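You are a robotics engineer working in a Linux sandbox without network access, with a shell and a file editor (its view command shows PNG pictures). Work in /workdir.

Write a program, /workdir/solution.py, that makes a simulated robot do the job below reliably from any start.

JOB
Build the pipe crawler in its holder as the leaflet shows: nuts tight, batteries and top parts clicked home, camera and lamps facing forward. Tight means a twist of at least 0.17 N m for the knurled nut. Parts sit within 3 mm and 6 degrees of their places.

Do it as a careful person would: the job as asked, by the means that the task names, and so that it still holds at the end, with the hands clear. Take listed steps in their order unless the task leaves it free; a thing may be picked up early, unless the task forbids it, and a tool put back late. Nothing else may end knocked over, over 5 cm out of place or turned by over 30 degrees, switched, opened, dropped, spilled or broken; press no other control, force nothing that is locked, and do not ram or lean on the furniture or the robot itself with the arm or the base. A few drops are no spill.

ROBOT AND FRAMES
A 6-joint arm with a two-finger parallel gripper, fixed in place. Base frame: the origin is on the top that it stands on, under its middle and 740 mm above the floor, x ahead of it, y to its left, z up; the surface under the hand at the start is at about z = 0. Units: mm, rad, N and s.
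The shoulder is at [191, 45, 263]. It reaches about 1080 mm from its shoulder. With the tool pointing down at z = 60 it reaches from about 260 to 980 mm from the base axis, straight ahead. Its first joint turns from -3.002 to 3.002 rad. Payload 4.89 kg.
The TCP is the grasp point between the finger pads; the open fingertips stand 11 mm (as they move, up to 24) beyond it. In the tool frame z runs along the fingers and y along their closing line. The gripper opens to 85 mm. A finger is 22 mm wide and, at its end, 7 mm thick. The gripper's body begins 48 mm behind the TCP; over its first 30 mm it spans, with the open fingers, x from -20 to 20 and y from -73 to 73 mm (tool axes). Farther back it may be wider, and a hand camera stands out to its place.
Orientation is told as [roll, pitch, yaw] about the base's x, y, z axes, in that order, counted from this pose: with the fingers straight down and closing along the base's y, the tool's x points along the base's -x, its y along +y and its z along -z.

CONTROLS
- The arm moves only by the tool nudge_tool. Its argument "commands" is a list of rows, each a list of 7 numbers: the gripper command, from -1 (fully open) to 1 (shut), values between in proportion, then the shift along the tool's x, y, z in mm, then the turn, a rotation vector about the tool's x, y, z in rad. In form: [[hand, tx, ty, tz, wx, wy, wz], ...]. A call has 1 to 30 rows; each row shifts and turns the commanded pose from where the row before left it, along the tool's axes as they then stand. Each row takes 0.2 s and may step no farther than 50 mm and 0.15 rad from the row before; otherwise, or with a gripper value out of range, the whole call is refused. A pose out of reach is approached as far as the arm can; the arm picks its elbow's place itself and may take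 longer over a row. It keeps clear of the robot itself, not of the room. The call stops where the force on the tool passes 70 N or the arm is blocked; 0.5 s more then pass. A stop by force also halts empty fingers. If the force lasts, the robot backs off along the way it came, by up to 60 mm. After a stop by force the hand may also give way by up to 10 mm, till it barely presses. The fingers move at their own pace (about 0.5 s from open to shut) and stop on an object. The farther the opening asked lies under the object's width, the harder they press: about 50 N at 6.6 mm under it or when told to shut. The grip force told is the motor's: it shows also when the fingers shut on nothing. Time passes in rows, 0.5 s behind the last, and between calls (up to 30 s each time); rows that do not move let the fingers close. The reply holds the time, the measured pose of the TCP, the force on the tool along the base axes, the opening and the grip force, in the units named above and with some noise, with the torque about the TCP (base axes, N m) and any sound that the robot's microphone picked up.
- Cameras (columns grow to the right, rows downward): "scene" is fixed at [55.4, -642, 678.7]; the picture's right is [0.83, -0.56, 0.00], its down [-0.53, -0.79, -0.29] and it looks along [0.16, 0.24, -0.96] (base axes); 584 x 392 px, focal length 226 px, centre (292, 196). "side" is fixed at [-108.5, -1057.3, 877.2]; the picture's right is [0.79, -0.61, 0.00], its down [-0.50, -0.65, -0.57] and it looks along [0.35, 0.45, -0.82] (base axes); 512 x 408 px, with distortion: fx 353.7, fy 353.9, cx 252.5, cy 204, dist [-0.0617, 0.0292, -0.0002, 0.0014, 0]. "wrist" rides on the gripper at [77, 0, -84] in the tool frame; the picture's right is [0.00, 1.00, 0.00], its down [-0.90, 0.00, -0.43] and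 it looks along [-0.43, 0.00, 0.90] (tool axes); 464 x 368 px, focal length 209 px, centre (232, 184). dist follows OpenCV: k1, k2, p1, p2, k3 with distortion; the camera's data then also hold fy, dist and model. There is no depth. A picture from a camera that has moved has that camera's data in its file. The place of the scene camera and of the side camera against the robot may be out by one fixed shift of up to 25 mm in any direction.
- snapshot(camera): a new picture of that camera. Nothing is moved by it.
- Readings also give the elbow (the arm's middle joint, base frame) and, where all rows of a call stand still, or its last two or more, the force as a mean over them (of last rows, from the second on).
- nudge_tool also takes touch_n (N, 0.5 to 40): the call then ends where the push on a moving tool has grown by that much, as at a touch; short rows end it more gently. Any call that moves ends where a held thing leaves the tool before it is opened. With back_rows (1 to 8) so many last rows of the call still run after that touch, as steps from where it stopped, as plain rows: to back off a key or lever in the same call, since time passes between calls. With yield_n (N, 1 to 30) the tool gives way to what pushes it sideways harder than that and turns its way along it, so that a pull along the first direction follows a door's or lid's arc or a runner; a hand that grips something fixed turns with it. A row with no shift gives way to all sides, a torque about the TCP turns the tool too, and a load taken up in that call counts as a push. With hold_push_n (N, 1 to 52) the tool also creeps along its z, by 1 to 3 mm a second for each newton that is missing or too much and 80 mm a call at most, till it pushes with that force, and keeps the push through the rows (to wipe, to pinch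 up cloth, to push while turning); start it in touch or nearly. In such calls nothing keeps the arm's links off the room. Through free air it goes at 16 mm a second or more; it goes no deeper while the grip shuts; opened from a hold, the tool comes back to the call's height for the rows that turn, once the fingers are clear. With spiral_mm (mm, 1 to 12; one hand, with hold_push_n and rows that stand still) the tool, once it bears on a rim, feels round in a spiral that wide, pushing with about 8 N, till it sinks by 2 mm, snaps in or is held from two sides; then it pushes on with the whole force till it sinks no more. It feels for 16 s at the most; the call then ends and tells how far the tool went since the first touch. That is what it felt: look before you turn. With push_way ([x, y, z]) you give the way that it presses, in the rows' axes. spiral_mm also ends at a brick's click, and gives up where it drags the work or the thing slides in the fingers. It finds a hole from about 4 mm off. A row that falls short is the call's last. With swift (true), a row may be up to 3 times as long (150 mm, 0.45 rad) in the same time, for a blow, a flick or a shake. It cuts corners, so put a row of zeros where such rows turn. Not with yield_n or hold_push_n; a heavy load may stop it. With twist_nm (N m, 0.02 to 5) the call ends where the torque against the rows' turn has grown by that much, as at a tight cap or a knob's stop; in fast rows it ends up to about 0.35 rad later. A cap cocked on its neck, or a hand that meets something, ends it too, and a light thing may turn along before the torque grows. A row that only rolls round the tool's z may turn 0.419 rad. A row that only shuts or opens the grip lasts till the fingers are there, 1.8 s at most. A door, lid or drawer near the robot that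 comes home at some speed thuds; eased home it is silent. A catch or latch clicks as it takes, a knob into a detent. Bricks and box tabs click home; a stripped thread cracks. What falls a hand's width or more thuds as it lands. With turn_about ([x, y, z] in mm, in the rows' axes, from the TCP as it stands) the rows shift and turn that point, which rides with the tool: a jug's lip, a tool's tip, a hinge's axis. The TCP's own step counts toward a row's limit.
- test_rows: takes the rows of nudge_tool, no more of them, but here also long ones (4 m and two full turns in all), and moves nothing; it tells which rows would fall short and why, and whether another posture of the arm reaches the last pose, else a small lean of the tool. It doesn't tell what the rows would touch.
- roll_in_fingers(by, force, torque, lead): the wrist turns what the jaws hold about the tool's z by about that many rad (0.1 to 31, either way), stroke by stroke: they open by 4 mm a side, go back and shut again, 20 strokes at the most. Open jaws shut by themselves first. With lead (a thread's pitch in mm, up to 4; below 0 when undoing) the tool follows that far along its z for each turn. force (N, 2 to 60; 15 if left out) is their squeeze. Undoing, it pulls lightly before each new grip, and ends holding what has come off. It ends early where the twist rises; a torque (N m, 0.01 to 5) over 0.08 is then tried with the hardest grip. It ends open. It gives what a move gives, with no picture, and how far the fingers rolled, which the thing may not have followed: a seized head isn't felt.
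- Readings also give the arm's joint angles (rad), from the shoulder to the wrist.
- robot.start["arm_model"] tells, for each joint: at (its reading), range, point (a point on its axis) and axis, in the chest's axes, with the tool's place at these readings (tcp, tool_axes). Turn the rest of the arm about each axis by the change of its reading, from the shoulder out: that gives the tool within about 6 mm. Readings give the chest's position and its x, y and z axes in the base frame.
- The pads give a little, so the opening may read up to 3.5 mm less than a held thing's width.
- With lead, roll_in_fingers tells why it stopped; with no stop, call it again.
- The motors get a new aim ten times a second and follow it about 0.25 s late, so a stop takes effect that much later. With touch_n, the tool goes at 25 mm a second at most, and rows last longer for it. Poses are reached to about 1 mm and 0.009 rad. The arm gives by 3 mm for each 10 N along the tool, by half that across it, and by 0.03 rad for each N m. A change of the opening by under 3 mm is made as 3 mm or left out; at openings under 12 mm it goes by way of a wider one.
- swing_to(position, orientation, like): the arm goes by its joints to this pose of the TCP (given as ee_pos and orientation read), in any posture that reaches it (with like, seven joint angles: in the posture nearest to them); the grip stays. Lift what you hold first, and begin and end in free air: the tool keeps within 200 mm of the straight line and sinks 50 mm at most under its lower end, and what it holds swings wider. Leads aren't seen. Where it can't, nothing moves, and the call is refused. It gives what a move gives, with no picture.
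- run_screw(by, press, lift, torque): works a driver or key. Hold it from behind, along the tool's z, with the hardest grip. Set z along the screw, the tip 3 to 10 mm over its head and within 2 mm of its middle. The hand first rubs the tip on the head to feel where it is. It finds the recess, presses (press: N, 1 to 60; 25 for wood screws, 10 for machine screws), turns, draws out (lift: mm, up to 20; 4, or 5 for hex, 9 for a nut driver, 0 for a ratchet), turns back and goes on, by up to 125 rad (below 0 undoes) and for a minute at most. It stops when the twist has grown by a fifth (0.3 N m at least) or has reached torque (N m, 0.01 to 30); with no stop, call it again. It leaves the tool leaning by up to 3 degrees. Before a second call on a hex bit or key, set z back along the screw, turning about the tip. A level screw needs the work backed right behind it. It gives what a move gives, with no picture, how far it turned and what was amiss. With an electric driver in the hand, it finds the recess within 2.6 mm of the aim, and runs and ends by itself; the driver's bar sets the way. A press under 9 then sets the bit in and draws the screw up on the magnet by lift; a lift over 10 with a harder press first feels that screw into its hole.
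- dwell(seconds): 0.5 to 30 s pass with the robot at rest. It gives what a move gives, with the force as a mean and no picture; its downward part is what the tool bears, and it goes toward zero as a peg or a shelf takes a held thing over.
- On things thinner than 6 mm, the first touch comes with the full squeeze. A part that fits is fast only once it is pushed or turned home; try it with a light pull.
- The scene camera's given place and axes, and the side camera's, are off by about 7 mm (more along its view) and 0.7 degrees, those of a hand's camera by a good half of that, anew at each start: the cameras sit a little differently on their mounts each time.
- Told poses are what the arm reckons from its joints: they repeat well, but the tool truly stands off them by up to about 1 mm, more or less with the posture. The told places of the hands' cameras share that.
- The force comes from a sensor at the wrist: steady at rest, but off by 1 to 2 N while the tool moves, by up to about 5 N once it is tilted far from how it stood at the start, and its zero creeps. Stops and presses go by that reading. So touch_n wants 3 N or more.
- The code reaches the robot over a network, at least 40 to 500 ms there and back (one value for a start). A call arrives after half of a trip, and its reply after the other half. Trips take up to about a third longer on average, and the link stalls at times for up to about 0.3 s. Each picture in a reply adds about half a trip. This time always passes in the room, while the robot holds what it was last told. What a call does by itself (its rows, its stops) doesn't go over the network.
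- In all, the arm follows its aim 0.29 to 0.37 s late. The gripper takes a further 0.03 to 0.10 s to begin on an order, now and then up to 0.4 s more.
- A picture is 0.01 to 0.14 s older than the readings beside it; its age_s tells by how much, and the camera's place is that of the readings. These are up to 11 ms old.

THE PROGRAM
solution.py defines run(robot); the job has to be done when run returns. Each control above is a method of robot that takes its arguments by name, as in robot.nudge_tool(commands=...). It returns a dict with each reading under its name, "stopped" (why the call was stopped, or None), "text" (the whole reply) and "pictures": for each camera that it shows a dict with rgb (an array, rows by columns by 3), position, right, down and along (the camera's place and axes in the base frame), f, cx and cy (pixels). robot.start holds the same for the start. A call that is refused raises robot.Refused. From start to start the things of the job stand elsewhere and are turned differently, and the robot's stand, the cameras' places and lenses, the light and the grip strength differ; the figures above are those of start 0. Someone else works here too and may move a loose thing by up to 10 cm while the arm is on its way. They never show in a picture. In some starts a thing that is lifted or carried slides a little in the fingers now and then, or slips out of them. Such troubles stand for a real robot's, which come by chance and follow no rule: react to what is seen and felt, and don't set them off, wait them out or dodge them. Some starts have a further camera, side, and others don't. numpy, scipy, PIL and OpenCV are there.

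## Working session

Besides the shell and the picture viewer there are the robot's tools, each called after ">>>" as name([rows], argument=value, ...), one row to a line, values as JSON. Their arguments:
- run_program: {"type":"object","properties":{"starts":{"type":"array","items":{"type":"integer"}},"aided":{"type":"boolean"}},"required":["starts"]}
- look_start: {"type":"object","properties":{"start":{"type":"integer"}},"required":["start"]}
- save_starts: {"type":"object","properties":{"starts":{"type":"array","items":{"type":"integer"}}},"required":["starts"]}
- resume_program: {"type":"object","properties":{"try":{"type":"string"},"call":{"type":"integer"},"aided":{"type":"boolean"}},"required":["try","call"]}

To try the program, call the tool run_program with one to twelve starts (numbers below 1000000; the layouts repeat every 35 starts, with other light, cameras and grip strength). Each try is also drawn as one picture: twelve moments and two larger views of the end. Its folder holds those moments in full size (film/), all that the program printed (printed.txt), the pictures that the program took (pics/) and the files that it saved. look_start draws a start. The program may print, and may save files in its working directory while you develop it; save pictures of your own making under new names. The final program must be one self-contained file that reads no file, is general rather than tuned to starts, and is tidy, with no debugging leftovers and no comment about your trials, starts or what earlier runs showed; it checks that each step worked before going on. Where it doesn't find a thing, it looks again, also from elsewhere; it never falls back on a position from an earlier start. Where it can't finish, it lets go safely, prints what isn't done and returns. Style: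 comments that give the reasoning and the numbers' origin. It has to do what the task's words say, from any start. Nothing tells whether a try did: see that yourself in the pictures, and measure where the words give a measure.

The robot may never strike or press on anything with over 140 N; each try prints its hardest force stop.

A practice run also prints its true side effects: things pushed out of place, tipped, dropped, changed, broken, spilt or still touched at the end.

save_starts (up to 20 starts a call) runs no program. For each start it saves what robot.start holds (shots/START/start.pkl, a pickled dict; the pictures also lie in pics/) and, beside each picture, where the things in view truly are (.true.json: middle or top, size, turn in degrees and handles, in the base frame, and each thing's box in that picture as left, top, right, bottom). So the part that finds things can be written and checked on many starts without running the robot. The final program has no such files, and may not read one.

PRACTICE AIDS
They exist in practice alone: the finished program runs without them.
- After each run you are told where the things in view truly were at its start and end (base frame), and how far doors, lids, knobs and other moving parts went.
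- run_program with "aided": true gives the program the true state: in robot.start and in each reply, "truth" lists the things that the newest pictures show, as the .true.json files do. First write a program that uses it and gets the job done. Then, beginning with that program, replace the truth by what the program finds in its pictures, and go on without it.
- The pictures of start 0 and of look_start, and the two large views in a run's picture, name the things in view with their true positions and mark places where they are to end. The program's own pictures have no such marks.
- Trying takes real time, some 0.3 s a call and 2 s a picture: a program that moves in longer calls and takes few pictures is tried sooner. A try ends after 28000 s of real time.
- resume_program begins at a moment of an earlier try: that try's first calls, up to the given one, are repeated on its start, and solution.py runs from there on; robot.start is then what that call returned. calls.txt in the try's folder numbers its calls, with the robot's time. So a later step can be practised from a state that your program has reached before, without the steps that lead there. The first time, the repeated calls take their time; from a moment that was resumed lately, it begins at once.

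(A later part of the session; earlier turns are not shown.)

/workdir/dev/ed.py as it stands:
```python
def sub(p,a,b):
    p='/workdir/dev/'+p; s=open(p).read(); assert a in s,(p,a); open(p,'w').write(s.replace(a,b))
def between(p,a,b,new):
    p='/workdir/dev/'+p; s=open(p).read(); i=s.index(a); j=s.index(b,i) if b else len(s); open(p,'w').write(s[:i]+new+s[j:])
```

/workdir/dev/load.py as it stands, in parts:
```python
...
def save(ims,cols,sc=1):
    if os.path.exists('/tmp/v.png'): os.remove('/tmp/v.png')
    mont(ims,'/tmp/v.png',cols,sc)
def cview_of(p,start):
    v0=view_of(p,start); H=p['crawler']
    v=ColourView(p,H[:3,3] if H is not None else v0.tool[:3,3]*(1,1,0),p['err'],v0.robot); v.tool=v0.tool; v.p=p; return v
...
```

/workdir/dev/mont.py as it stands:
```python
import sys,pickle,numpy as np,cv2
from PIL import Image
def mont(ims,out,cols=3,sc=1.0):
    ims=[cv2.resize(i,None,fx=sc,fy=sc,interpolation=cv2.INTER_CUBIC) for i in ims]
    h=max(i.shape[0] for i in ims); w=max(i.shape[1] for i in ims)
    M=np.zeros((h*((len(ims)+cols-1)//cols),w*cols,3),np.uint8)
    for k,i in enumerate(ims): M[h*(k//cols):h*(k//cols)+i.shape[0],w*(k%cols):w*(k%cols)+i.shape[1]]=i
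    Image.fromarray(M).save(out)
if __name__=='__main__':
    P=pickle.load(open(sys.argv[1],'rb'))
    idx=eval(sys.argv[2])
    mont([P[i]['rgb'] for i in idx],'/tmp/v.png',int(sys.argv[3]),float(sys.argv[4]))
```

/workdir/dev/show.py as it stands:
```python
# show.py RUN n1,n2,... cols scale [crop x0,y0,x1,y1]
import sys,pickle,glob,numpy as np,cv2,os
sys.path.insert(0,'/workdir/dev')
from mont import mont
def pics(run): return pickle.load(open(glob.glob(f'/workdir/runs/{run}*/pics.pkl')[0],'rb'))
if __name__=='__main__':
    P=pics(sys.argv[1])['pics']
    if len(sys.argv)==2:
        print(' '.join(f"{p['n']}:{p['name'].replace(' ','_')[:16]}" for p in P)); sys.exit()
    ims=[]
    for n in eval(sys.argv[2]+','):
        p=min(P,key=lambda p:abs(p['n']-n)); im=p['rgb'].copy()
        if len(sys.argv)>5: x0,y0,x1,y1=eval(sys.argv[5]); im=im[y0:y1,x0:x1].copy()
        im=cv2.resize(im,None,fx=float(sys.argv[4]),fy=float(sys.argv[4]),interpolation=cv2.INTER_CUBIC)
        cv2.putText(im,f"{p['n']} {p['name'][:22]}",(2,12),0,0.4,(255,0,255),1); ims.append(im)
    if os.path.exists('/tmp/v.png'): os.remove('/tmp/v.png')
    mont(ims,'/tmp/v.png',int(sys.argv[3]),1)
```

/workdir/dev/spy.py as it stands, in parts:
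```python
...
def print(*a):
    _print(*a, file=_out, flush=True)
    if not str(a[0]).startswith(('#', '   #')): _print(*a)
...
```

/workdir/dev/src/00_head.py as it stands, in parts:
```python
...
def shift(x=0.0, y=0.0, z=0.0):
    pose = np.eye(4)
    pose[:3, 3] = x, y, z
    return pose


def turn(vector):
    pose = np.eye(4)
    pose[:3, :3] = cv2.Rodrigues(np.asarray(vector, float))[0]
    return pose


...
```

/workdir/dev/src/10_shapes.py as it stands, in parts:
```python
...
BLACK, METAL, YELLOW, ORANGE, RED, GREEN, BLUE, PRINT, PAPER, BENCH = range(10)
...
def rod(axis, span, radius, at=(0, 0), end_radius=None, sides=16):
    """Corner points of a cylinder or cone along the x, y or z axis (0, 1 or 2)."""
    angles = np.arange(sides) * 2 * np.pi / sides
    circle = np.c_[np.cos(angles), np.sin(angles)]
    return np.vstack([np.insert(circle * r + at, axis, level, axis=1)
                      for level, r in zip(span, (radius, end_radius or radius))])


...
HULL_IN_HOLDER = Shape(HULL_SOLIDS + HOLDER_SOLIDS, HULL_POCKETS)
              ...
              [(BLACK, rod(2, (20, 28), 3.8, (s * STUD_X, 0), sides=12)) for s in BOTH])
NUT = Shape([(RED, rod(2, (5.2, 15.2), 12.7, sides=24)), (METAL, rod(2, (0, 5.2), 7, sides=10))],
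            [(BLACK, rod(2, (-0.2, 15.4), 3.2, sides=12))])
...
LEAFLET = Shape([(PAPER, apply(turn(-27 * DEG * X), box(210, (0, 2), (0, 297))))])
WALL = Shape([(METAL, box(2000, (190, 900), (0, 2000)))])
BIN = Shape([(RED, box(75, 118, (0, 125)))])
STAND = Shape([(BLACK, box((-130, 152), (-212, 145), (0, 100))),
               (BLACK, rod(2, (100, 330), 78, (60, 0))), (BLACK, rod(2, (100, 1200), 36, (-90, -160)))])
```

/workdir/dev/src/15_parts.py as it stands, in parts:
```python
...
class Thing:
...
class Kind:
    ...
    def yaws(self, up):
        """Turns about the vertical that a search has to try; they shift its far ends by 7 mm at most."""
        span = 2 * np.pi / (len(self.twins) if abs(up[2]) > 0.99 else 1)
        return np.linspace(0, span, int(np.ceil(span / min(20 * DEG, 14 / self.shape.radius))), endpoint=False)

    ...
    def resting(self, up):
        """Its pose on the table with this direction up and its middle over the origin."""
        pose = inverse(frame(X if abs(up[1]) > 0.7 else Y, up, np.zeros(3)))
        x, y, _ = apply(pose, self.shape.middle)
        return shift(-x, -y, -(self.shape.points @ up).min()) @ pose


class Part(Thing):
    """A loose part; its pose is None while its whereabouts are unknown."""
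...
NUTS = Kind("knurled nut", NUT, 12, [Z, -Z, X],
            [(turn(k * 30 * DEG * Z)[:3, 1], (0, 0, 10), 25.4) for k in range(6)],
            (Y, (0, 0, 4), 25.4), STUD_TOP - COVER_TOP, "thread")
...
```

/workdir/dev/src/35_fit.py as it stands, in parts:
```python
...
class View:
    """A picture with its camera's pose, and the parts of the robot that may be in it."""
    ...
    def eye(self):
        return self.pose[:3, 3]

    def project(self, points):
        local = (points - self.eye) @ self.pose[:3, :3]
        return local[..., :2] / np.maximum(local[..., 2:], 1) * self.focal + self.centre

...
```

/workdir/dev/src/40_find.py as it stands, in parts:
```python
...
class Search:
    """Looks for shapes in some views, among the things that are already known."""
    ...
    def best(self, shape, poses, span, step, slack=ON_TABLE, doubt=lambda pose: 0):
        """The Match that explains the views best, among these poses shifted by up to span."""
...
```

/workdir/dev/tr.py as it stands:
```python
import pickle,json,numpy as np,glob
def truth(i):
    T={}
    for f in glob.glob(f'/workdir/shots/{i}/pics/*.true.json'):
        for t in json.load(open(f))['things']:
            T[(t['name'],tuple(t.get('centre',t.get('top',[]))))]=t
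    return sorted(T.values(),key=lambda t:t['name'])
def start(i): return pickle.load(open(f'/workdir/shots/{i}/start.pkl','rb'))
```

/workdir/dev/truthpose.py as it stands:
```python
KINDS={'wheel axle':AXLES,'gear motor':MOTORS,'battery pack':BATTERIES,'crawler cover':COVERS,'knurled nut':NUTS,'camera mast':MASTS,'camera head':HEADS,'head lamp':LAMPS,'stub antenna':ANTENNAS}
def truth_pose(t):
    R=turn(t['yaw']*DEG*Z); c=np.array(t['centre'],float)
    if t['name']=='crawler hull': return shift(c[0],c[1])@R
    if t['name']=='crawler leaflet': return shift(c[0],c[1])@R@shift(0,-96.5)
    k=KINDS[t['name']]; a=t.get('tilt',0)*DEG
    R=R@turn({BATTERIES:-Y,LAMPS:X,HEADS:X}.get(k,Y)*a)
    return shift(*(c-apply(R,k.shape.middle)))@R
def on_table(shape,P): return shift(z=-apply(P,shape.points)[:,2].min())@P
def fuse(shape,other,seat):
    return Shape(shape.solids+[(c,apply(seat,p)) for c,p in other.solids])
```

>>> run_program(starts=[220,221,222,223,224,225], aided=true)

```text
start 220: the program ran to its end; ended at 1855 s after 595 calls; force stops 0; side effects: none; picture: runs/019_start220/film.png
truly, at the start (base frame, mm): wheel axle middle [790.0, -218.0, 33.0], turned -18.0 degrees; wheel axle middle [499.0, -90.0, 33.0], turned -40.0 degrees; gear motor middle [401.0, -253.0, 19.0], turned 111.0 degrees; crawler cover middle [560.0, -493.0, 18.0], turned 136.0 degrees; battery pack middle [526.0, -319.0, 12.0], turned -114.0 degrees; knurled nut middle [865.0, -402.0, 8.0], turned 119.0 degrees; battery pack middle [420.0, 80.0, 12.0], turned 63.0 degrees; knurled nut middle [980.0, -227.0, 8.0], turned 68.0 degrees; camera mast middle [803.0, -368.0, 12.0], turned 82.0 degrees; camera head middle [627.0, -66.0, 16.0], turned 15.0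 degrees; head lamp middle [837.0, -709.0, 10.0], turned -158.0 degrees; head lamp middle [848.0, -508.0, 10.0], turned -80.0 degrees; stub antenna middle [748.0, -496.0, 8.0], turned -11.0 degrees
truly, at the end (base frame, mm): wheel axle middle [834.0, -265.0, 34.0], turned 4.0 degrees; wheel axle middle [499.0, -90.0, 33.0], turned -40.0 degrees; gear motor middle [358.0, -238.0, 19.0], turned 69.0 degrees; crawler cover middle [559.0, -494.0, 18.0], turned 137.0 degrees; battery pack middle [526.0, -319.0, 12.0], turned -114.0 degrees; knurled nut middle [521.0, -401.0, 12.0], turned -35.0 degrees; battery pack middle [456.0, 56.0, 19.0], turned 60.0 degrees; knurled nut middle [980.0, -227.0, 8.0], turned 68.0 degrees; camera mast middle [740.0, -372.0, 24.0], turned 150.0 degrees; camera head middle [694.0, -141.0, 20.0], turned -150.0 degrees; head lamp middle [837.0, -709.0, 10.0], turned -158.0 degrees; head lamp middle [589.0, -378.0, 14.0], turned -150.0 degrees; stub antenna middle [448.0, -174.0, 28.0], turned 179.0 degrees; crawler hull middle [629.0, -247.0, 52.0], turned -45.0 degrees
the crawler is built
cpu 558 pics 16

start 221: the program ran to its end; ended at 2227 s after 747 calls; force stops 0; side effects: none; picture: runs/019_start221/film.png
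truly, at the start (base frame, mm): wheel axle middle [282.0, -311.0, 33.0], turned -47.0 degrees; wheel axle middle [377.0, -140.0, 33.0], turned -41.0 degrees; gear motor middle [378.0, -278.0, 19.0], turned 164.0 degrees; crawler cover middle [897.0, -337.0, 18.0], turned -18.0 degrees; battery pack middle [415.0, -413.0, 12.0], turned 81.0 degrees; knurled nut middle [539.0, -542.0, 8.0], turned 45.0 degrees; battery pack middle [501.0, -75.0, 12.0], turned -111.0 degrees; knurled nut middle [763.0, -463.0, 8.0], turned 19.0 degrees; camera mast middle [629.0, -209.0, 12.0], turned -61.0 degrees; camera head middle [511.0, -452.0, 16.0], turned 179.0 degrees; head lamp middle [682.0, -552.0, 10.0], turned -18.0 degrees; head lamp middle [672.0, -446.0, 10.0], turned 106.0 degrees; stub antenna middle [643.0, -655.0, 8.0], turned -68.0 degrees; crawler leaflet middle [621.0, 29.0, 133.0], turned -43.0 degrees; crawler hull middle [559.0, -318.0, 52.0], turned -45.0 degrees
truly, at the end (base frame, mm): wheel axle middle [282.0, -311.0, 33.0], turned -47.0 degrees; wheel axle middle [737.0, -259.0, 34.0], turned -180.0 degrees; gear motor middle [418.0, -245.0, 19.0], turned 89.0 degrees; crawler cover middle [897.0, -337.0, 18.0], turned -18.0 degrees; battery pack middle [470.0, -438.0, 19.0], turned -1.0 degrees; knurled nut middle [419.0, -186.0, 8.0], turned 98.0 degrees; battery pack middle [501.0, -75.0, 12.0], turned -111.0 degrees; knurled nut middle [763.0, -463.0, 8.0], turned 19.0 degrees; camera mast middle [562.0, -155.0, 24.0], turned -120.0 degrees; camera head middle [611.0, -545.0, 20.0], turned -30.0 degrees; head lamp middle [543.0, -607.0, 14.0], turned 60.0 degrees; head lamp middle [672.0, -446.0, 10.0], turned 106.0 degrees; stub antenna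 middle [618.0, -222.0, 28.0], turned 60.0 degrees; crawler hull middle [559.0, -318.0, 52.0], turned -45.0 degrees
the crawler is built
cpu 448 pics 16

start 222: the program ran to its end; ended at 1750 s after 694 calls; force stops 0; side effects: none; picture: runs/019_start222/film.png
truly, at the start (base frame, mm): wheel axle middle [498.0, -308.0, 33.0], turned 42.0 degrees; wheel axle middle [312.0, -1.0, 33.0], turned -70.0 degrees; gear motor middle [644.0, -112.0, 19.0], turned 159.0 degrees; crawler cover middle [848.0, -204.0, 18.0], turned 116.0 degrees; battery pack middle [612.0, -381.0, 12.0], turned -32.0 degrees; knurled nut middle [756.0, -679.0, 8.0], turned 31.0 degrees; battery pack middle [459.0, -146.0, 12.0], turned 69.0 degrees; knurled nut middle [830.0, -406.0, 8.0], turned -65.0 degrees; camera mast middle [905.0, -531.0, 12.0], turned -26.0 degrees; camera head middle [598.0, -599.0, 16.0], turned -30.0 degrees; head lamp middle [710.0, -443.0, 10.0], turned 146.0 degrees; head lamp middle [996.0, -482.0, 10.0], turned -62.0 degrees; stub antenna middle [748.0, -387.0, 8.0], turned 94.0 degrees; crawler hull middle [629.0, -247.0, 52.0], turned -45.0 degrees
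truly, at the end (base frame, mm): wheel axle middle [397.0, -216.0, 34.0], turned -120.0 degrees; wheel axle middle [312.0, -1.0, 33.0], turned -70.0 degrees; gear motor middle [508.0, 46.0, 19.0], turned -60.0 degrees; crawler cover middle [848.0, -204.0, 18.0], turned 116.0 degrees; battery pack middle [613.0, -381.0, 12.0], turned -31.0 degrees; knurled nut middle [521.0, -457.0, 8.0], turned -113.0 degrees; battery pack middle [459.0, -39.0, 19.0], turned 60.0 degrees; knurled nut middle [830.0, -406.0, 8.0], turned -65.0 degrees; camera mast middle [380.0, -317.0, 24.0], turned 30.0 degrees; camera head middle [610.0, -10.0, 20.0], turned -150.0 degrees; head lamp middle [710.0, -443.0, 10.0], turned 146.0 degrees; head lamp middle [528.0, -334.0, 14.0], turned 60.0 degrees; stub antenna middle [404.0, -386.0, 28.0], turned -82.0 degrees; crawler hull middle [629.0, -248.0, 56.0], turned -46.0 degrees
the crawler is built
cpu 327 pics 16

start 223: the program ran to its end; ended at 2240 s after 755 calls; force stops 0; side effects: none; picture: runs/019_start223/film.png
truly, at the start (base frame, mm): wheel axle middle [614.0, -384.0, 33.0], turned -47.0 degrees; wheel axle middle [547.0, -242.0, 33.0], turned 76.0 degrees; gear motor middle [381.0, -58.0, 19.0], turned -36.0 degrees; crawler cover middle [936.0, -130.0, 18.0], turned 17.0 degrees; battery pack middle [399.0, -341.0, 12.0], turned 52.0 degrees; knurled nut middle [927.0, -229.0, 8.0], turned -120.0 degrees; battery pack middle [326.0, -350.0, 12.0], turned -165.0 degrees; knurled nut middle [912.0, -350.0, 8.0], turned -52.0 degrees; camera mast middle [840.0, 61.0, 12.0], turned -125.0 degrees; camera head middle [611.0, 17.0, 16.0], turned 53.0 degrees; head lamp middle [659.0, -274.0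, 10.0], turned 55.0 degrees; head lamp middle [756.0, -273.0, 10.0], turned -20.0 degrees; stub antenna middle [774.0, -158.0, 8.0], turned -50.0 degrees; crawler hull middle [620.0, -130.0, 52.0], turned 0.0 degrees; crawler leaflet middle [517.0, 184.0, 133.0], turned 3.0 degrees
truly, at the end (base frame, mm): wheel axle middle [614.0, -384.0, 33.0], turned -47.0 degrees; wheel axle middle [558.0, -341.0, 33.0], turned -48.0 degrees; gear motor middle [475.0, -101.0, 19.0], turned -116.0 degrees; crawler cover middle [936.0, -130.0, 18.0], turned 17.0 degrees; battery pack middle [399.0, -340.0, 12.0], turned 53.0 degrees; knurled nut middle [785.0, -191.0, 8.0], turned 22.0 degrees; battery pack middle [527.0, -332.0, 19.0], turned -144.0 degrees; knurled nut middle [912.0, -350.0, 8.0], turned -52.0 degrees; camera mast middle [832.0, 78.0, 24.0], turned 0.0 degrees; camera head middle [561.0, -10.0, 20.0], turned -90.0 degrees; head lamp middle [659.0, -274.0, 10.0], turned 55.0 degrees; head lamp middle [434.0, -204.0, 14.0], turned 60.0 degrees; stub antenna middle [682.0, 63.0, 28.0], turned -30.0 degrees; crawler hull middle [620.0, -130.0, 52.0], turned 0.0 degrees; crawler leaflet middle [516.0, 184.0, 133.0], turned 3.0 degrees
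the crawler is built
cpu 486 pics 16

start 224: the program ran to its end; ended at 2331 s after 788 calls; force stops 0; side effects: none; picture: runs/019_start224/film.png
truly, at the start (base frame, mm): wheel axle middle [611.0, -109.0, 33.0], turned 51.0 degrees; wheel axle middle [324.0, 30.0, 33.0], turned -15.0 degrees; gear motor middle [272.0, -104.0, 19.0], turned -161.0 degrees; crawler cover middle [784.0, -373.0, 18.0], turned 122.0 degrees; battery pack middle [437.0, -228.0, 12.0], turned 60.0 degrees; knurled nut middle [636.0, -397.0, 8.0], turned -45.0 degrees; battery pack middle [397.0, -155.0, 12.0], turned 172.0 degrees; knurled nut middle [704.0, -451.0, 8.0], turned -17.0 degrees; camera mast middle [490.0, -597.0, 12.0], turned 125.0 degrees; camera head middle [439.0, -354.0, 16.0], turned -138.0 degrees; head lamp middle [743.0, -186.0, 10.0], turned -62.0 degrees; head lamp middle [611.0, -562.0, 10.0], turned -156.0 degrees; stub antenna middle [481.0, -447.0, 8.0], turned 130.0 degrees; crawler leaflet middle [690.0, 62.0, 133.0], turned -47.0 degrees; sanding block middle [396.0, 410.0, 15.0], turned -33.0 degrees
truly, at the end (base frame, mm): wheel axle middle [611.0, -109.0, 33.0], turned 51.0 degrees; wheel axle middle [487.0, -516.0, 34.0], turned -119.0 degrees; gear motor middle [505.0, -62.0, 19.0], turned 180.0 degrees; crawler cover middle [784.0, -373.0, 18.0], turned 122.0 degrees; battery pack middle [324.0, -333.0, 19.0], turned 60.0 degrees; knurled nut middle [479.0, -310.0, 8.0], turned -165.0 degrees; battery pack middle [397.0, -155.0, 12.0], turned 172.0 degrees; knurled nut middle [704.0, -451.0, 8.0], turned -17.0 degrees; camera mast middle [485.0, -447.0, 12.0], turned 0.0 degrees; camera head middle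 [612.0, -545.0, 20.0], turned 60.0 degrees; head lamp middle [743.0, -186.0, 10.0], turned -62.0 degrees; head lamp middle [519.0, -386.0, 14.0], turned 150.0 degrees; stub antenna middle [386.0, -436.0, 9.0], turned 150.0 degrees; crawler hull middle [559.0, -247.0, 52.0], turned -45.0 degrees
the crawler is built
cpu 600 pics 22

start 225: the program ran to its end; ended at 1834 s after 631 calls; force stops 0; side effects: none; picture: runs/019_start225/film.png
truly, at the start (base frame, mm): wheel axle middle [318.0, -260.0, 33.0], turned -110.0 degrees; wheel axle middle [308.0, -6.0, 33.0], turned 110.0 degrees; gear motor middle [407.0, -66.0, 19.0], turned 88.0 degrees; crawler cover middle [785.0, -329.0, 18.0], turned 136.0 degrees; battery pack middle [449.0, -282.0, 12.0], turned 146.0 degrees; knurled nut middle [597.0, -515.0, 8.0], turned -56.0 degrees; battery pack middle [541.0, -107.0, 12.0], turned 86.0 degrees; knurled nut middle [590.0, -144.0, 8.0], turned -30.0 degrees; camera mast middle [720.0, -559.0, 12.0], turned 108.0 degrees; camera head middle [512.0, -462.0, 16.0], turned -81.0 degrees; head lamp middle [684.0, -510.0, 10.0], turned -164.0 degrees; head lamp middle [814.0, -562.0, 10.0], turned 115.0 degrees; stub antenna middle [693.0, -432.0, 8.0], turned 112.0 degrees; crawler leaflet middle [634.0, 91.0, 133.0], turned -39.0 degrees; crawler hull middle [559.0, -247.0, 52.0], turned -45.0 degrees
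truly, at the end (base frame, mm): wheel axle middle [318.0, -260.0, 33.0], turned -110.0 degrees; wheel axle middle [593.0, -495.0, 34.0], turned -105.0 degrees; gear motor middle [441.0, -59.0, 19.0], turned 61.0 degrees; crawler cover middle [785.0, -329.0, 18.0], turned 136.0 degrees; battery pack middle [651.0, -107.0, 19.0], turned 120.0 degrees; knurled nut middle [632.0, -605.0, 8.0], turned -59.0 degrees; battery pack middle [541.0, -107.0, 12.0], turned 86.0 degrees; knurled nut middle [590.0, -144.0, 8.0], turned -30.0 degrees; camera mast middle [629.0, -561.0, 24.0], turned -111.0 degrees; camera head middle [505.0, -404.0, 20.0], turned 60.0 degrees; head lamp middle [404.0, -398.0, 14.0], turned -150.0 degrees; head lamp middle [814.0, -562.0, 10.0], turned 115.0 degrees; stub antenna middle [684.0, -371.0, 28.0], turned -120.0 degrees; crawler hull middle [559.0, -247.0, 52.0], turned -45.0 degrees
the crawler is built
cpu 656 pics 22
```

```bash
cd /workdir; for r in runs/019_*; do echo == $r; grep -h "RESULT\|setback\|NO PICK\|Error" $r/log.txt | sed 's/^#[0-9]* t=[0-9]* //' | cut -c1-110 | awk '{ if ($2=="ready" && $0 !~ /!!/ && $0 ~ / -?[0-3]deg tilt [0-3]\/[0-3] /) n++; else print } END {print n, "ready ok"}'; done; echo; python3 - <<'EOF'
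import glob,re,collections
tab=collections.defaultdict(list)
for f in sorted(glob.glob('/workdir/runs/019_*/log.txt')):
    for l in open(f):
        m=re.search(r'#(\d+) t=\d+ find (.*) err \[(.*?)\] (-?\d+)deg tilt (\d+)/(\d+) z (\d+)( !!)?',l)
        if m:
            e=[float(x) for x in m[3].split()]; bad=abs(int(m[5])-int(m[6]))>12 and 'axle' not in m[2] or m[8]
            tab[m[2]].append(f"{m[6]}z{m[7]}"+(f"(BAD {f[-11:-8]}#{m[1]} as {m[5]} e{max(map(abs,e))})" if bad else ''))
for k,v in tab.items(): print(k,' '.join(v))
EOF
```

```text
== runs/019_start220
setback the fingers missed it
RESULT ready knurled nut 0 at [ 567. -386.    2.] up [0.04 0.01 1.  ]
RESULT ready head lamp 1 at [ 429. -337.   14.] up [ 0. -0.  1.]
RESULT ready gear motor 0 at [ 359. -237.   18.] up [-0. -0.  1.]
RESULT ready camera head 2 at [ 694. -141.   20.] up [0. 0. 1.]
RESULT ready battery pack 2 at [457.  57.  18.] up [-0.01 -0.    1.  ]
setback the fingers missed it
RESULT ready camera mast 2 at [ 740. -371.   24.] up [0. 0. 1.]
RESULT ready antenna 2 at [ 448. -173.   28.] up [-0.  0.  1.]
RESULT ready wheel axle 0 at [ 835. -264.   33.] up [-0.    0.01  1.  ]
NO PICK knurled nut
RESULT NO MOVE knurled nut err [-1.8 -1.8 -4.4] -90deg tilt 0/90 z 12 !!
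1 ready ok
== runs/019_start221
RESULT ready knurled nut 0 at [ 394. -513.    7.] up [ 0. -0.  1.]
RESULT ready head lamp 2 at [ 510. -567.   14.] up [ 0. -0.  1.]
RESULT ready gear motor 1 at [ 397. -334.   18.] up [0. 0. 1.]
RESULT ready camera head 2 at [ 611. -545.   20.] up [-0.  0.  1.]
setback it slipped from the grip
RESULT ready battery pack 2 at [ 470. -438.   18.] up [-0.01 -0.    1.  ]
setback it slipped from the grip
setback it slipped from the grip
RESULT ready camera mast 4 at [ 561. -155.   24.] up [-0.  0.  1.]
setback it slipped from the grip
RESULT ready antenna 3 at [ 617. -222.   28.] up [-0. -0.  1.]
RESULT ready wheel axle 2 at [ 737. -258.   33.] up [0.   0.02 1.  ]
RESULT ready knurled nut 0 err [-1.   1.4 -1.1] -180deg tilt 0/180 z 8
1 ready ok
== runs/019_start222
RESULT ready wheel axle 1 err [-0.1  0.2 -0.9] 2deg tilt 0/92 z 34
9 ready ok
== runs/019_start223
setback the fingers missed it
RESULT ready knurled nut 0 at [635. -15.   7.] up [-0. -0.  1.]
setback the fingers missed it
RESULT ready head lamp 1 at [ 385. -231.   14.] up [-0. -0.  1.]
RESULT ready gear motor 0 at [ 475. -100.   18.] up [ 0.   -0.01  1.  ]
RESULT ready camera head 2 at [560. -10.  20.] up [0. 0. 1.]
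RESULT ready battery pack 2 at [ 529. -333.   18.] up [-0. -0.  1.]
RESULT ready camera mast 2 at [831.  78.  24.] up [0. 0. 1.]
RESULT ready antenna 3 at [682.  64.  28.] up [ 0. -0.  1.]
setback the fingers missed it
RESULT impasse the wheel axle is nowhere to be seen
NO PICK knurled nut
2 ready ok
== runs/019_start224
RESULT ready knurled nut 0 err [ 0.6  0.3 -0.9] -180deg tilt 0/180 z 8
setback the fingers missed it
setback the fingers missed it
setback the fingers missed it
RESULT NO MOVE camera mast err [ 24.1 195.8 -21.8] 61deg tilt 98/101 z 12 !!
RESULT ready wheel axle 2 err [-0.3 -0.6 -0.9] 4deg tilt 0/64 z 34
7 ready ok
== runs/019_start225
RESULT ready knurled nut 0 err [-0.2 -0.9 -0.8] -180deg tilt 0/180 z 8
NO PICK camera mast
RESULT NO MOVE camera mast err [-116.8  306.2  -27. ] 96deg tilt 92/0 z 24 !!
RESULT ready wheel axle 1 err [-0.5 -2.1 -0.8] 1deg tilt 1/90 z 34
setback something is in the way
setback something is in the way
RESULT ready knurled nut 0 err [ 0.  -0.9 -0.8] -180deg tilt 0/180 z 8
6 ready ok

knurled nut 0z8 90z12(BAD 220#525 as 0 e4.4) 0z8 90z12 180z8(BAD 221#662 as 0 e1.2) 90z12 0z8 90z12 180z8(BAD 223#56 as 0 e1.5) 90z12 90z12 0z8 180z8(BAD 224#94 as 0 e0.9) 0z8 0z8 180z8(BAD 225#92 as 0 e1.8) 180z8(BAD 225#545 as 0 e2.1) 180z8(BAD 225#560 as 0 e1.9)
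head lamp 90z10 90z12 0z14 90z10 90z10 90z12 90z10 90z10 90z10 90z10 90z10 90z12 90z12 0z14 90z10 90z12 90z10 90z10 90z10 90z12
gear motor 90z17 90z17 0z19 136z16 90z17 0z19
camera head 90z16 90z16 90z16 90z16 180z20 90z16
battery pack 90z12 90z12 90z12 90z18 90z12 90z12
camera mast 101z12 101z12 101z12(BAD 224#391 as 46 e198.7) 101z12(BAD 224#420 as 70 e215.1) 101z12(BAD 224#456 as 107 e194.1) 101z12(BAD 224#488 as 98 e195.8) 0z24(BAD 225#370 as 47 e307.3) 0z24(BAD 225#402 as 92 e306.2)
antenna 98z9 98z9 98z9 98z9 98z9 98z8 98z9 98z9
wheel axle 163z34 90z49 90z49 90z49 104z34 90z49 90z34
```

```bash
cd /workdir; ls -la runs/019_start220 | head -20; sed -n 5,14p runs/019_start220/log.txt | cut -c1-200; echo; grep -v "^   #" runs/019_start224/log.txt | awk '/^#3[5-9][0-9]|^#4[0-2][0-9]/' | cut -c1-190; echo; grep -v "^   #" runs/019_start225/log.txt | awk '/^#3[3-9][0-9]|^#40[0-9]/' | cut -c1-190; echo;  grep -v "^   #" runs/019_start223/log.txt | grep -B22 "RESULT impasse" | cut -c1-190
```

```text
total 79084
drwxr-xr-x  4 agent agent     4096 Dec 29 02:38 .
drwxr-xr-x 77 agent agent     4096 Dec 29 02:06 ..
-rw-r--r--  1 agent agent    13452 Jan  1  1970 calls.txt
drwxr-xr-x  2 agent agent     4096 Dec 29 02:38 film
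-rw-r--r--  1 agent agent  1527191 Jan  1  1970 film.png
-rw-r--r--  1 agent agent    15365 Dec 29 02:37 log.txt
drwxr-xr-x  2 agent agent    20480 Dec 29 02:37 pics
-rw-r--r--  1 agent agent 10073430 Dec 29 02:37 pics.pkl
-rw-r--r--  1 agent agent       37 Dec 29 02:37 printed.txt
-rw-r--r--  1 agent agent   105616 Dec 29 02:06 solution.py
-rw-r--r--  1 agent agent  7500533 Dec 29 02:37 t10_lamp.pkl
-rw-r--r--  1 agent agent  6462466 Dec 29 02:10 t1_nut.pkl
-rw-r--r--  1 agent agent  6964620 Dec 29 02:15 t2_lamp.pkl
-rw-r--r--  1 agent agent  6451416 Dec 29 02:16 t3_motor.pkl
-rw-r--r--  1 agent agent  7477873 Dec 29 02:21 t4_head.pkl
-rw-r--r--  1 agent agent  7477900 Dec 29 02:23 t5_pack.pkl
-rw-r--r--  1 agent agent  9017121 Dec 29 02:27 t6_mast.pkl
-rw-r--r--  1 agent agent  7477816 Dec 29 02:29 t7_antenna.pkl
-rw-r--r--  1 agent agent  6451425 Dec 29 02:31 t8_axle.pkl
#36 t=104 locate knurled nut [0.74, 0.74] True err [-0.5  0.8 -0.4] 0deg tilt 0/0 z 8 
   #38 clasp gap 0.0 lean 7 force 36.6
#39 t=113 setback the fingers missed it
#40 t=115 recover 
#50 t=139 study knurled nut [ 923. -352.    7.] [0.77, 0.0, 0.0, 0.0, 0.81] err [-0.5  0.9 -0.7] 0deg tilt 0/0 z 8 
#50 t=139 find knurled nut err [-0.5  0.9 -0.7] 0deg tilt 0/0 z 8 [ 922. -352.    7.] cpu 4
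#52 t=144 locate knurled nut [0.73, 0.73] True err [-0.5  0.8 -0.7] 0deg tilt 0/0 z 8 
   #54 clasp gap 25.0 lean 14 force 49.9
#55 t=154 take move  gap 25.0 of 25.4  r 931  
#57 t=157 carry  err [-0.6 -0.1 -1.1] 0deg tilt 0/0 z 93 

#350 t=959 carry  err [ 0.1 -0.3  0.3] 0deg tilt 0/0 z 91 
#356 t=975 locate battery pack [0.75, 0.73] True err [-1.1 -1.3 -0.7] 1deg tilt 0/0 z 19 
#356 t=975 RESULT ready battery pack 1 err [-1.1 -1.3 -0.7] 1deg tilt 0/0 z 19
#358 t=980 locate camera mast [0.76, 0.76] True err [-0.1 -2.3 -0.4] 0deg tilt 101/101 z 12 
#361 t=990 take move  gap 18.0 of 17.2  r 761  
#363 t=994 carry  err [-1.4  0.2 -0.3] 1deg tilt 0/1 z 98 
#368 t=1003 recover 
#378 t=1026 study camera mast [ 554. -371.   15.] [0.28, 0.32, 0.4, 0.26, 0.28] err [ 71.5  73.7 -11.7] 81deg tilt 168/101 z 12 !! cpu 16
#384 t=1057 study camera mast [ 585. -229.   15.] [0.16, 0.18, 0.15, 0.09] err [105.9 244.1  -0.4] 36deg tilt 101/101 z 12 !! cpu 19
#391 t=1091 study camera mast [ 515. -206.   44.] [0.33, 0.27, 0.53, 0.42, 0.34] err [ 57.2 198.7  82.9] 71deg tilt 46/101 z 12 !! cpu 14
#391 t=1091 find camera mast err [ 57.2 198.7  82.9] 71deg tilt 46/101 z 12 !! [ 541. -249.   95.] cpu 51
#393 t=1110 locate camera mast [0.52, 0.3] True err [ 51.  194.1  82.9] 70deg tilt 46/101 z 12 !! 
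#396 t=1119 setback the fingers missed it
#397 t=1121 recover 
#408 t=1150 study camera mast [ 552. -375.   15.] [0.33, 0.32, 0.39, 0.29, 0.13] err [69.3 76.1 11.6] 102deg tilt 0/101 z 12 !! cpu 18
#414 t=1180 study camera mast [ 503. -260.   15.] [0.17, 0.17, 0.52, 0.46, 0.34] err [ 37.9 196.3  43.7] 69deg tilt 46/101 z 12 !! cpu 15
#420 t=1207 study camera mast [ 515. -206.   44.] [0.31, 0.31, 0.53, 0.53, 0.38] err [ 51.8 215.1  91.9] 149deg tilt 70/101 z 12 !! cpu 14
#420 t=1207 find camera mast err [ 51.8 215.1  91.9] 149deg tilt 70/101 z 12 !! [ 536. -233.  104.] cpu 51
#422 t=1226 locate camera mast [0.0, 0.26] True err [ 52.9 214.9  91.9] 152deg tilt 70/101 z 12 !! 
#425 t=1235 setback the fingers missed it
#426 t=1237 recover 

#334 t=920 locate battery pack [0.71, 0.7] True err [-0.1 -1.3 -0.8] 0deg tilt 0/0 z 19 
#334 t=920 RESULT ready battery pack 1 err [-0.1 -1.3 -0.8] 0deg tilt 0/0 z 19
#336 t=925 locate camera mast [0.53, 0.43] True err [-1.2 -2.4 -0.2] 1deg tilt 101/101 z 12 
#339 t=934 take move  gap 28.1 of 27.6  r 885  
#341 t=936 carry  err [-0.1 -1.9 -1.6] 0deg tilt 101/101 z 98 
#346 t=944 recover 
#357 t=971 study camera mast [ 627. -561.   15.] [0.22, 0.47, 0.52, 0.45, 0.11] err [-1.1 -0.7 -0.3] 0deg tilt 0/0 z 24 cpu 18
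#364 t=1003 study camera mast [ 623. -557.   72.] [0.42, 0.42, 0.39, 0.14] err [-1.6 -0.8 -0.4] 1deg tilt 0/0 z 24 cpu 18
#370 t=1032 study camera mast [ 516. -206.   44.] [0.28, 0.35, 0.49, 0.44, 0.55] err [-111.7  307.3   14.9] 60deg tilt 47/0 z 24 !! cpu 19
#370 t=1032 find camera mast err [-111.7  307.3   14.9] 60deg tilt 47/0 z 24 !! [ 517. -254.   39.] cpu 58
#372 t=1058 locate camera mast [0.0, 0.14] False err [-111.7  307.3   14.9] 60deg tilt 47/0 z 24 !! 
#382 t=1081 study camera mast [ 529. -288.   15.] [0.26, 0.22, 0.51, 0.48, 0.44] err [-82.7 294.   53.5] 74deg tilt 62/0 z 24 !! cpu 14
#389 t=1110 study camera mast [ 552. -272.   72.] [0.33, 0.3, 0.48, 0.37, 0.44] err [-83.7 300.6  63.5] 60deg tilt 43/0 z 24 !! cpu 18
#396 t=1142 study camera mast [ 516. -206.   44.] [0.32, 0.32, 0.45, 0.52, 0.33] err [-90.  279.1 -34.8] 96deg tilt 93/0 z 24 !! cpu 19
#402 t=1172 study camera mast [ 600. -291.   44.] [0.38, 0.35, 0.71, 0.69, 0.39] err [-116.8  306.2  -27. ] 96deg tilt 92/0 z 24 !! cpu 21
#402 t=1172 find camera mast err [-116.8  306.2  -27. ] 96deg tilt 92/0 z 24 !! [ 512. -255.   -3.] cpu 74
#402 t=1172 NO PICK camera mast
#402 t=1172 RESULT NO MOVE camera mast err [-116.8  306.2  -27. ] 96deg tilt 92/0 z 24 !!
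#404 t=1208 locate antenna [0.71, 0.7] True err [-1.1 -1.6  0.8] 1deg tilt 98/98 z 8 
#407 t=1217 take move  gap 22.0 of 21.8  r 790  
#409 t=1218 carry  err [-0.3 -1.5  0.6] 0deg tilt 98/98 z 93 

#472 t=1401 carry  at [ 601. -244.  118.] up [-0.  1.  0.] 
#484 t=1420 recover 
#494 t=1448 study wheel axle [ 524. -376.   29.] [0.0, 0.0, 0.0, 0.0, 0.26] at [ 553. -348.   59.] up [-0.1   0.16  0.98] cpu 5
#500 t=1467 study wheel axle [ 575. -318.   29.] [0.0, 0.0, 0.25, 0.38] at [ 552. -341.   51.] up [0.11 0.11 0.99] cpu 9
#506 t=1488 study wheel axle [ 559. -129.   44.] [0.0, 0.37, 0.32, 0.0] at [ 575. -124.  -27.] up [-0.04  0.86  0.51] cpu 6
#513 t=1511 study wheel axle [ 679. -129.   44.] [0.0, 0.36] at [ 684. -121.  -31.] up [0.   0.92 0.38] cpu 4
#527 t=1539 study wheel axle [1126. -656.   72.] [0.12, 0.12, 0.0, 0.0, 0.42] None 
#533 t=1558 study wheel axle [ 973. -554.   29.] [] None 
#555 t=1620 study wheel axle [1075. -546.   72.] [0.0, 0.0, 0.0, 0.0, 0.0] None 
#555 t=1620 study wheel axle [1089. -590.   29.] [] None 
#555 t=1620 find wheel axle at [ 552. -341.   51.] up [0.11 0.11 0.99] [ 552. -341.   51.] cpu 42
#557 t=1627 locate wheel axle [0.45, 0.0] True at [ 551. -339.   51.] up [0.11 0.11 0.99] 
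#560 t=1637 setback the fingers missed it
#561 t=1639 recover 
#571 t=1664 study wheel axle [ 666. -559.   29.] [0.21, 0.0, 0.0] None 
#578 t=1682 study wheel axle [ 535. -362.   29.] [0.0, 0.0, 0.0] None cpu 6
#584 t=1701 study wheel axle [ 559. -129.   44.] [0.0, 0.26] at [ 561. -127.  -31.] up [0.02 0.97 0.24] cpu 4
#591 t=1722 study wheel axle [ 679. -129.   44.] [0.0, 0.31, 0.16] at [ 690. -122.  -23.] up [0.01 0.95 0.31] cpu 6
#611 t=1771 study wheel axle [ 973. -554.   29.] [0.13, 0.0, 0.0, 0.0, 0.0] None 
#617 t=1784 study wheel axle [ 958. -510.   72.] [0.0] None 
#640 t=1850 study wheel axle [1075. -546.   72.] [0.13, 0.0, 0.0, 0.0, 0.0] None 
#640 t=1850 study wheel axle [1075. -597.   29.] [] None 
#640 t=1850 RESULT impasse the wheel axle is nowhere to be seen
```

```bash
cd /workdir/dev; cat >> load.py <<'EOF'
def tum(start,name): return pickle.load(open(glob.glob(f'/workdir/runs/019_start{start}/t*{name}.pkl')[0],'rb'))
def crop_at(p,point,half=45,sc=3,label=''):
    v=View(p,p['err']); x,y=v.project(np.array(point,float)).round().astype(int)
    im=cv2.copyMakeBorder(p['rgb'],half,half,half,half,0)[max(y,0):max(y,0)+2*half,max(x,0):max(x,0)+2*half]
    if im.shape[:2]!=(2*half,2*half): im=np.zeros((2*half,2*half,3),np.uint8)
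    im=cv2.resize(im,None,fx=sc,fy=sc,interpolation=cv2.INTER_CUBIC); cv2.putText(im,f"{p['n']} {label}",(2,12),0,0.4,(255,0,255),1); return im
EOF
./py <<'EOF'
from load import *
ims=[]
for s,pt,ns in ((224,(485,-447,12),(372,380)),(225,(629,-561,24),(348,366))):
    D=tum(s,'mast'); print([(p['n'],p['name'][:12]) for p in D['pics']][:16])
    for p in D['pics']:
        if ns[0]<=p['n']<=ns[1]: ims.append(crop_at(p,pt,45,2.5,str(s)))
D=tum(223,'axle'); print([(p['n'],p['name'][:12]) for p in D['pics']][:12])
for p in D['pics']:
    if 485<p['n']<501: ims.append(cv2.resize(crop_at(p,(558,-341,40),110,1,'223'),(225,225)))
save(ims,6)
EOF
```

```text
[(358, 'locate camer'), (374, 'find camera '), (376, 'find camera '), (378, 'find camera '), (380, 'find camera '), (382, 'find camera '), (384, 'find camera '), (386, 'find camera '), (388, 'find camera '), (391, 'find camera '), (393, 'locate camer'), (403, 'find camera '), (406, 'find camera '), (408, 'find camera '), (410, 'find camera '), (412, 'find camera ')]
[(336, 'locate camer'), (352, 'find camera '), (355, 'find camera '), (357, 'find camera '), (359, 'find camera '), (361, 'find camera '), (364, 'find camera '), (366, 'find camera '), (368, 'find camera '), (370, 'find camera '), (372, 'locate camer'), (378, 'find camera '), (380, 'find camera '), (382, 'find camera '), (384, 'find camera '), (387, 'find camera ')]
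[(467, 'locate wheel'), (490, 'find wheel a'), (492, 'find wheel a'), (494, 'find wheel a'), (496, 'find wheel a'), (498, 'find wheel a'), (500, 'find wheel a'), (502, 'find wheel a'), (504, 'find wheel a'), (506, 'find wheel a'), (508, 'find wheel a'), (511, 'find wheel a')]
```

View /tmp/v.png

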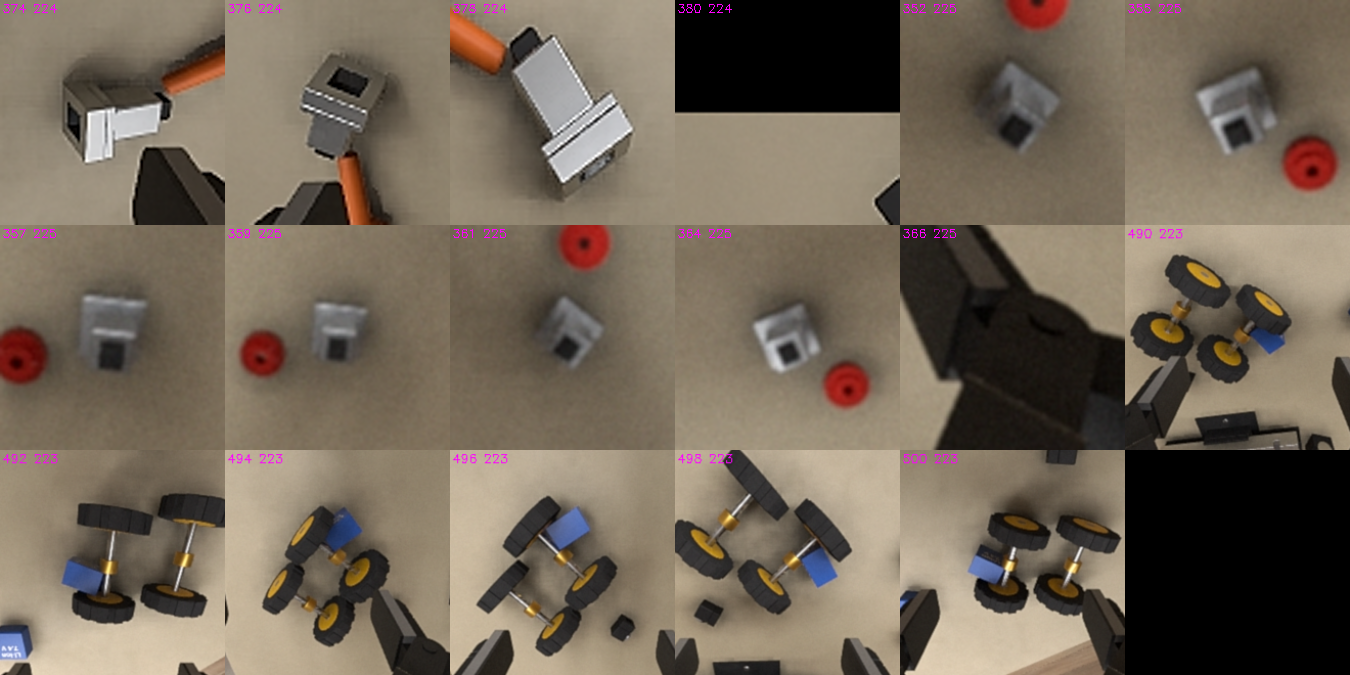

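```bash
cd /workdir/dev; cat > tnutset.py <<'EOF'
from load import *
def cases(name,kind):
    """(start data, list of pics, truth) for each study or locate"""
    out=[]
    for f in sorted(glob.glob(f'/workdir/runs/019_start*/t*_{name}.pkl')):
        D=pickle.load(open(f,'rb')); groups=[]
        for p in D['pics']:
            if groups and 'study' in p['name'] and 'study' in groups[-1][-1]['name'] and len(groups[-1])<3 and p['n']-groups[-1][-1]['n']<5: groups[-1].append(p)
            else: groups.append([p])
        for g in groups:
            ts=[t for p in g for t in p['truth'] or [] if KINDS.get(t['name']) is kind]
            p=g[-1]; aim=p['ee'][:3,3]+p['ee'][:3,2]*(p['ee'][2,3]-15)/-p['ee'][2,2]
            t=min(ts,key=lambda t:np.linalg.norm(t['centre']-aim)) if ts else None
            if t is not None and np.linalg.norm(t['centre']-aim)>90: t=None
            out.append((f.split('_start')[1][:3],D,g,t,aim))
    return out
EOF
./py <<'EOF'
from tnutset import *
ims=[]
for s,D,g,t,aim in cases('nut',NUTS):
    if t is not None and t['tilt']>170 and len(ims)<24:
        for p in g[:2]: ims.append(crop_at(p,t['centre'],22,4,f"{s} {t['tilt']}"))
n=0
for s,D,g,t,aim in cases('nut',NUTS):
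    if t is not None and t['tilt']<10 and n<8 and len(g)==1: ims.append(crop_at(g[0],t['centre'],22,4,f"{s} {t['tilt']}")); n+=1
for s,D,g,t,aim in cases('nut',NUTS):
    if s=='220' and 515<g[0]['n']<526:
        for p in g: ims.append(crop_at(p,(521,-401,12),22,4,f"{s} edge"))
save(ims,8)
EOF
```

```text
(no output)
```

View /tmp/v.png

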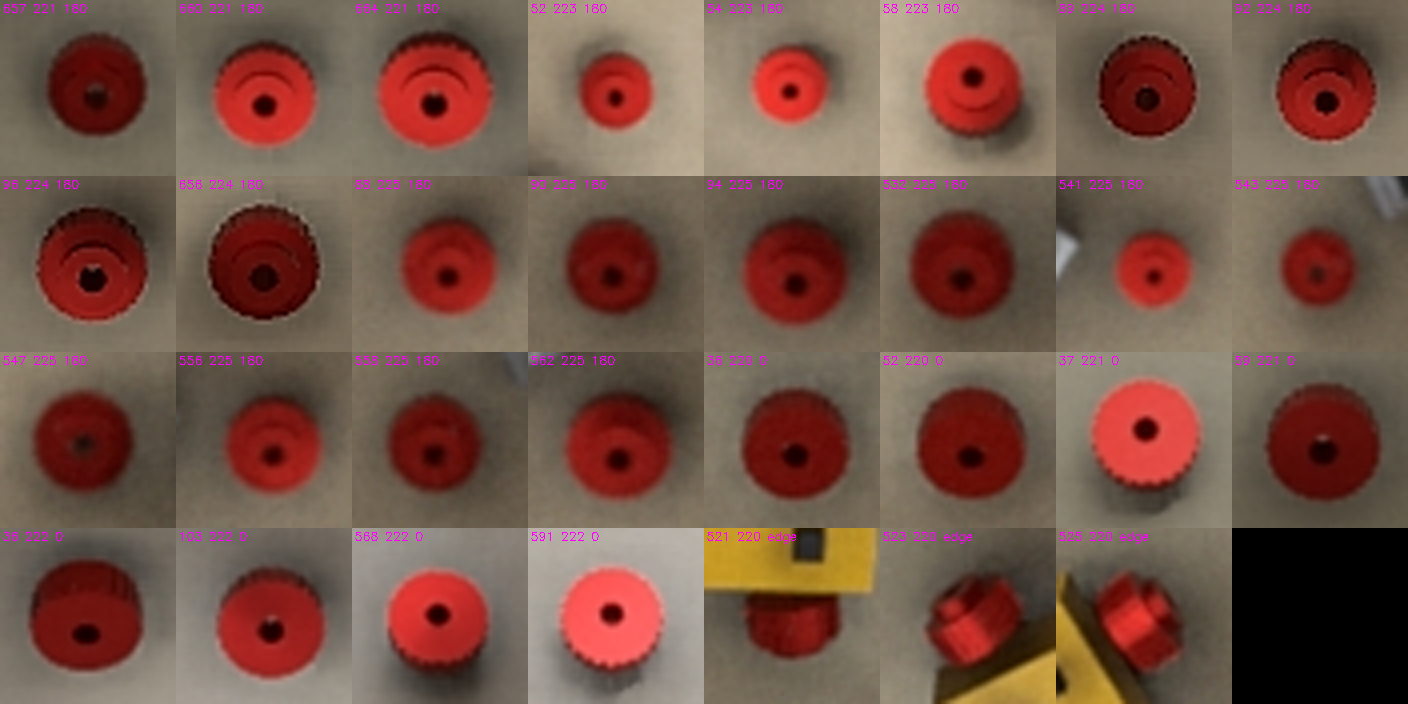

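```bash
cd /workdir/dev; ./py <<'EOF'
from ed import *
sub('src/10_shapes.py',"(METAL, rod(2, (0, 5.2), 7, sides=10))","(RED, rod(2, (0, 5.2), 7, sides=16))")
EOF
cat >> tnutset.py <<'EOF'
def context(D,g,kind,aim):
    p=g[-1]; K={k.name:k for k in ALL}
    things=[Thing(STAND,np.eye(4))]+[Thing(sh,q) for sh,q in zip((LEAFLET,WALL,BIN),p['fixed'][1:])]+[Thing(HULL_IN_HOLDER,p['crawler'])]
    loose=[Part(K[a],b) for a,b in p['loose'] if b is not None]
    if 'locate' in p['name']:
        me=min((x for x in loose if x.kind is kind),key=lambda x:np.linalg.norm(x.middle-aim)); loose.remove(me)
    return Search([cview_of(q,D['start']) for q in g],things+loose)
EOF
./py <<'EOF'
from tnutset import *
import collections
res=collections.defaultdict(list)
for s,D,g,t,aim in cases('nut',NUTS):
    if t is None: continue
    S=context(D,g,NUTS,aim); c=np.array(t['centre'],float); sc=[]
    for up in NUTS.ups:
        poses=[shift(*c[:2])@turn(y*Z)@NUTS.resting(up) for y in NUTS.yaws(up)]
        sc.append(S.best(NUT,poses,0.8*NUT.radius,NUT.radius/6).score)
    k=[0,2,1][round(t['tilt']/90)]
    res[k,len(g)].append(f"{s}:{100*sc[k]:.0f}"+''.join(f"{100*(sc[k]-sc[j]):+.0f}" for j in range(3) if j!=k))
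for k,v in sorted(res.items()): print(k,' '.join(v))
EOF
```

```text
(0, 1) 220:74+9+17 220:73+9+14 221:79+14+29 221:77+12+19 222:78+9+9 222:80+13+23 222:78+14+23 222:78+12+26 222:79+13+22 223:76+10+22 223:77+13+24 224:80+15+27 224:82+19+15 224:81+18+27 225:71+6+18 225:70+5+17
(0, 3) 220:81+25+27 221:84+30+29 222:82+18+28 224:85+19+31 224:85+21+29 225:77+20+24
(1, 1) 221:72-2+16 223:73-2+18 224:74-2+14 224:72-3+13 225:68+3+14 225:65+2+12 225:65+0+17 225:70+2+18
(1, 3) 221:76+3+27 223:74+3+25 224:78+7+30 225:70+2+23 225:68-2+21 225:71+2+24
(2, 1) 221:72+18+20 222:69+24+24 222:77+5+13 222:72+9+18 223:64+18+19 223:73+4+9
(2, 3) 220:75+11+28 221:73+22+26 222:74+25+29 222:72+27+29 223:72+22+26 223:69+15+21
```

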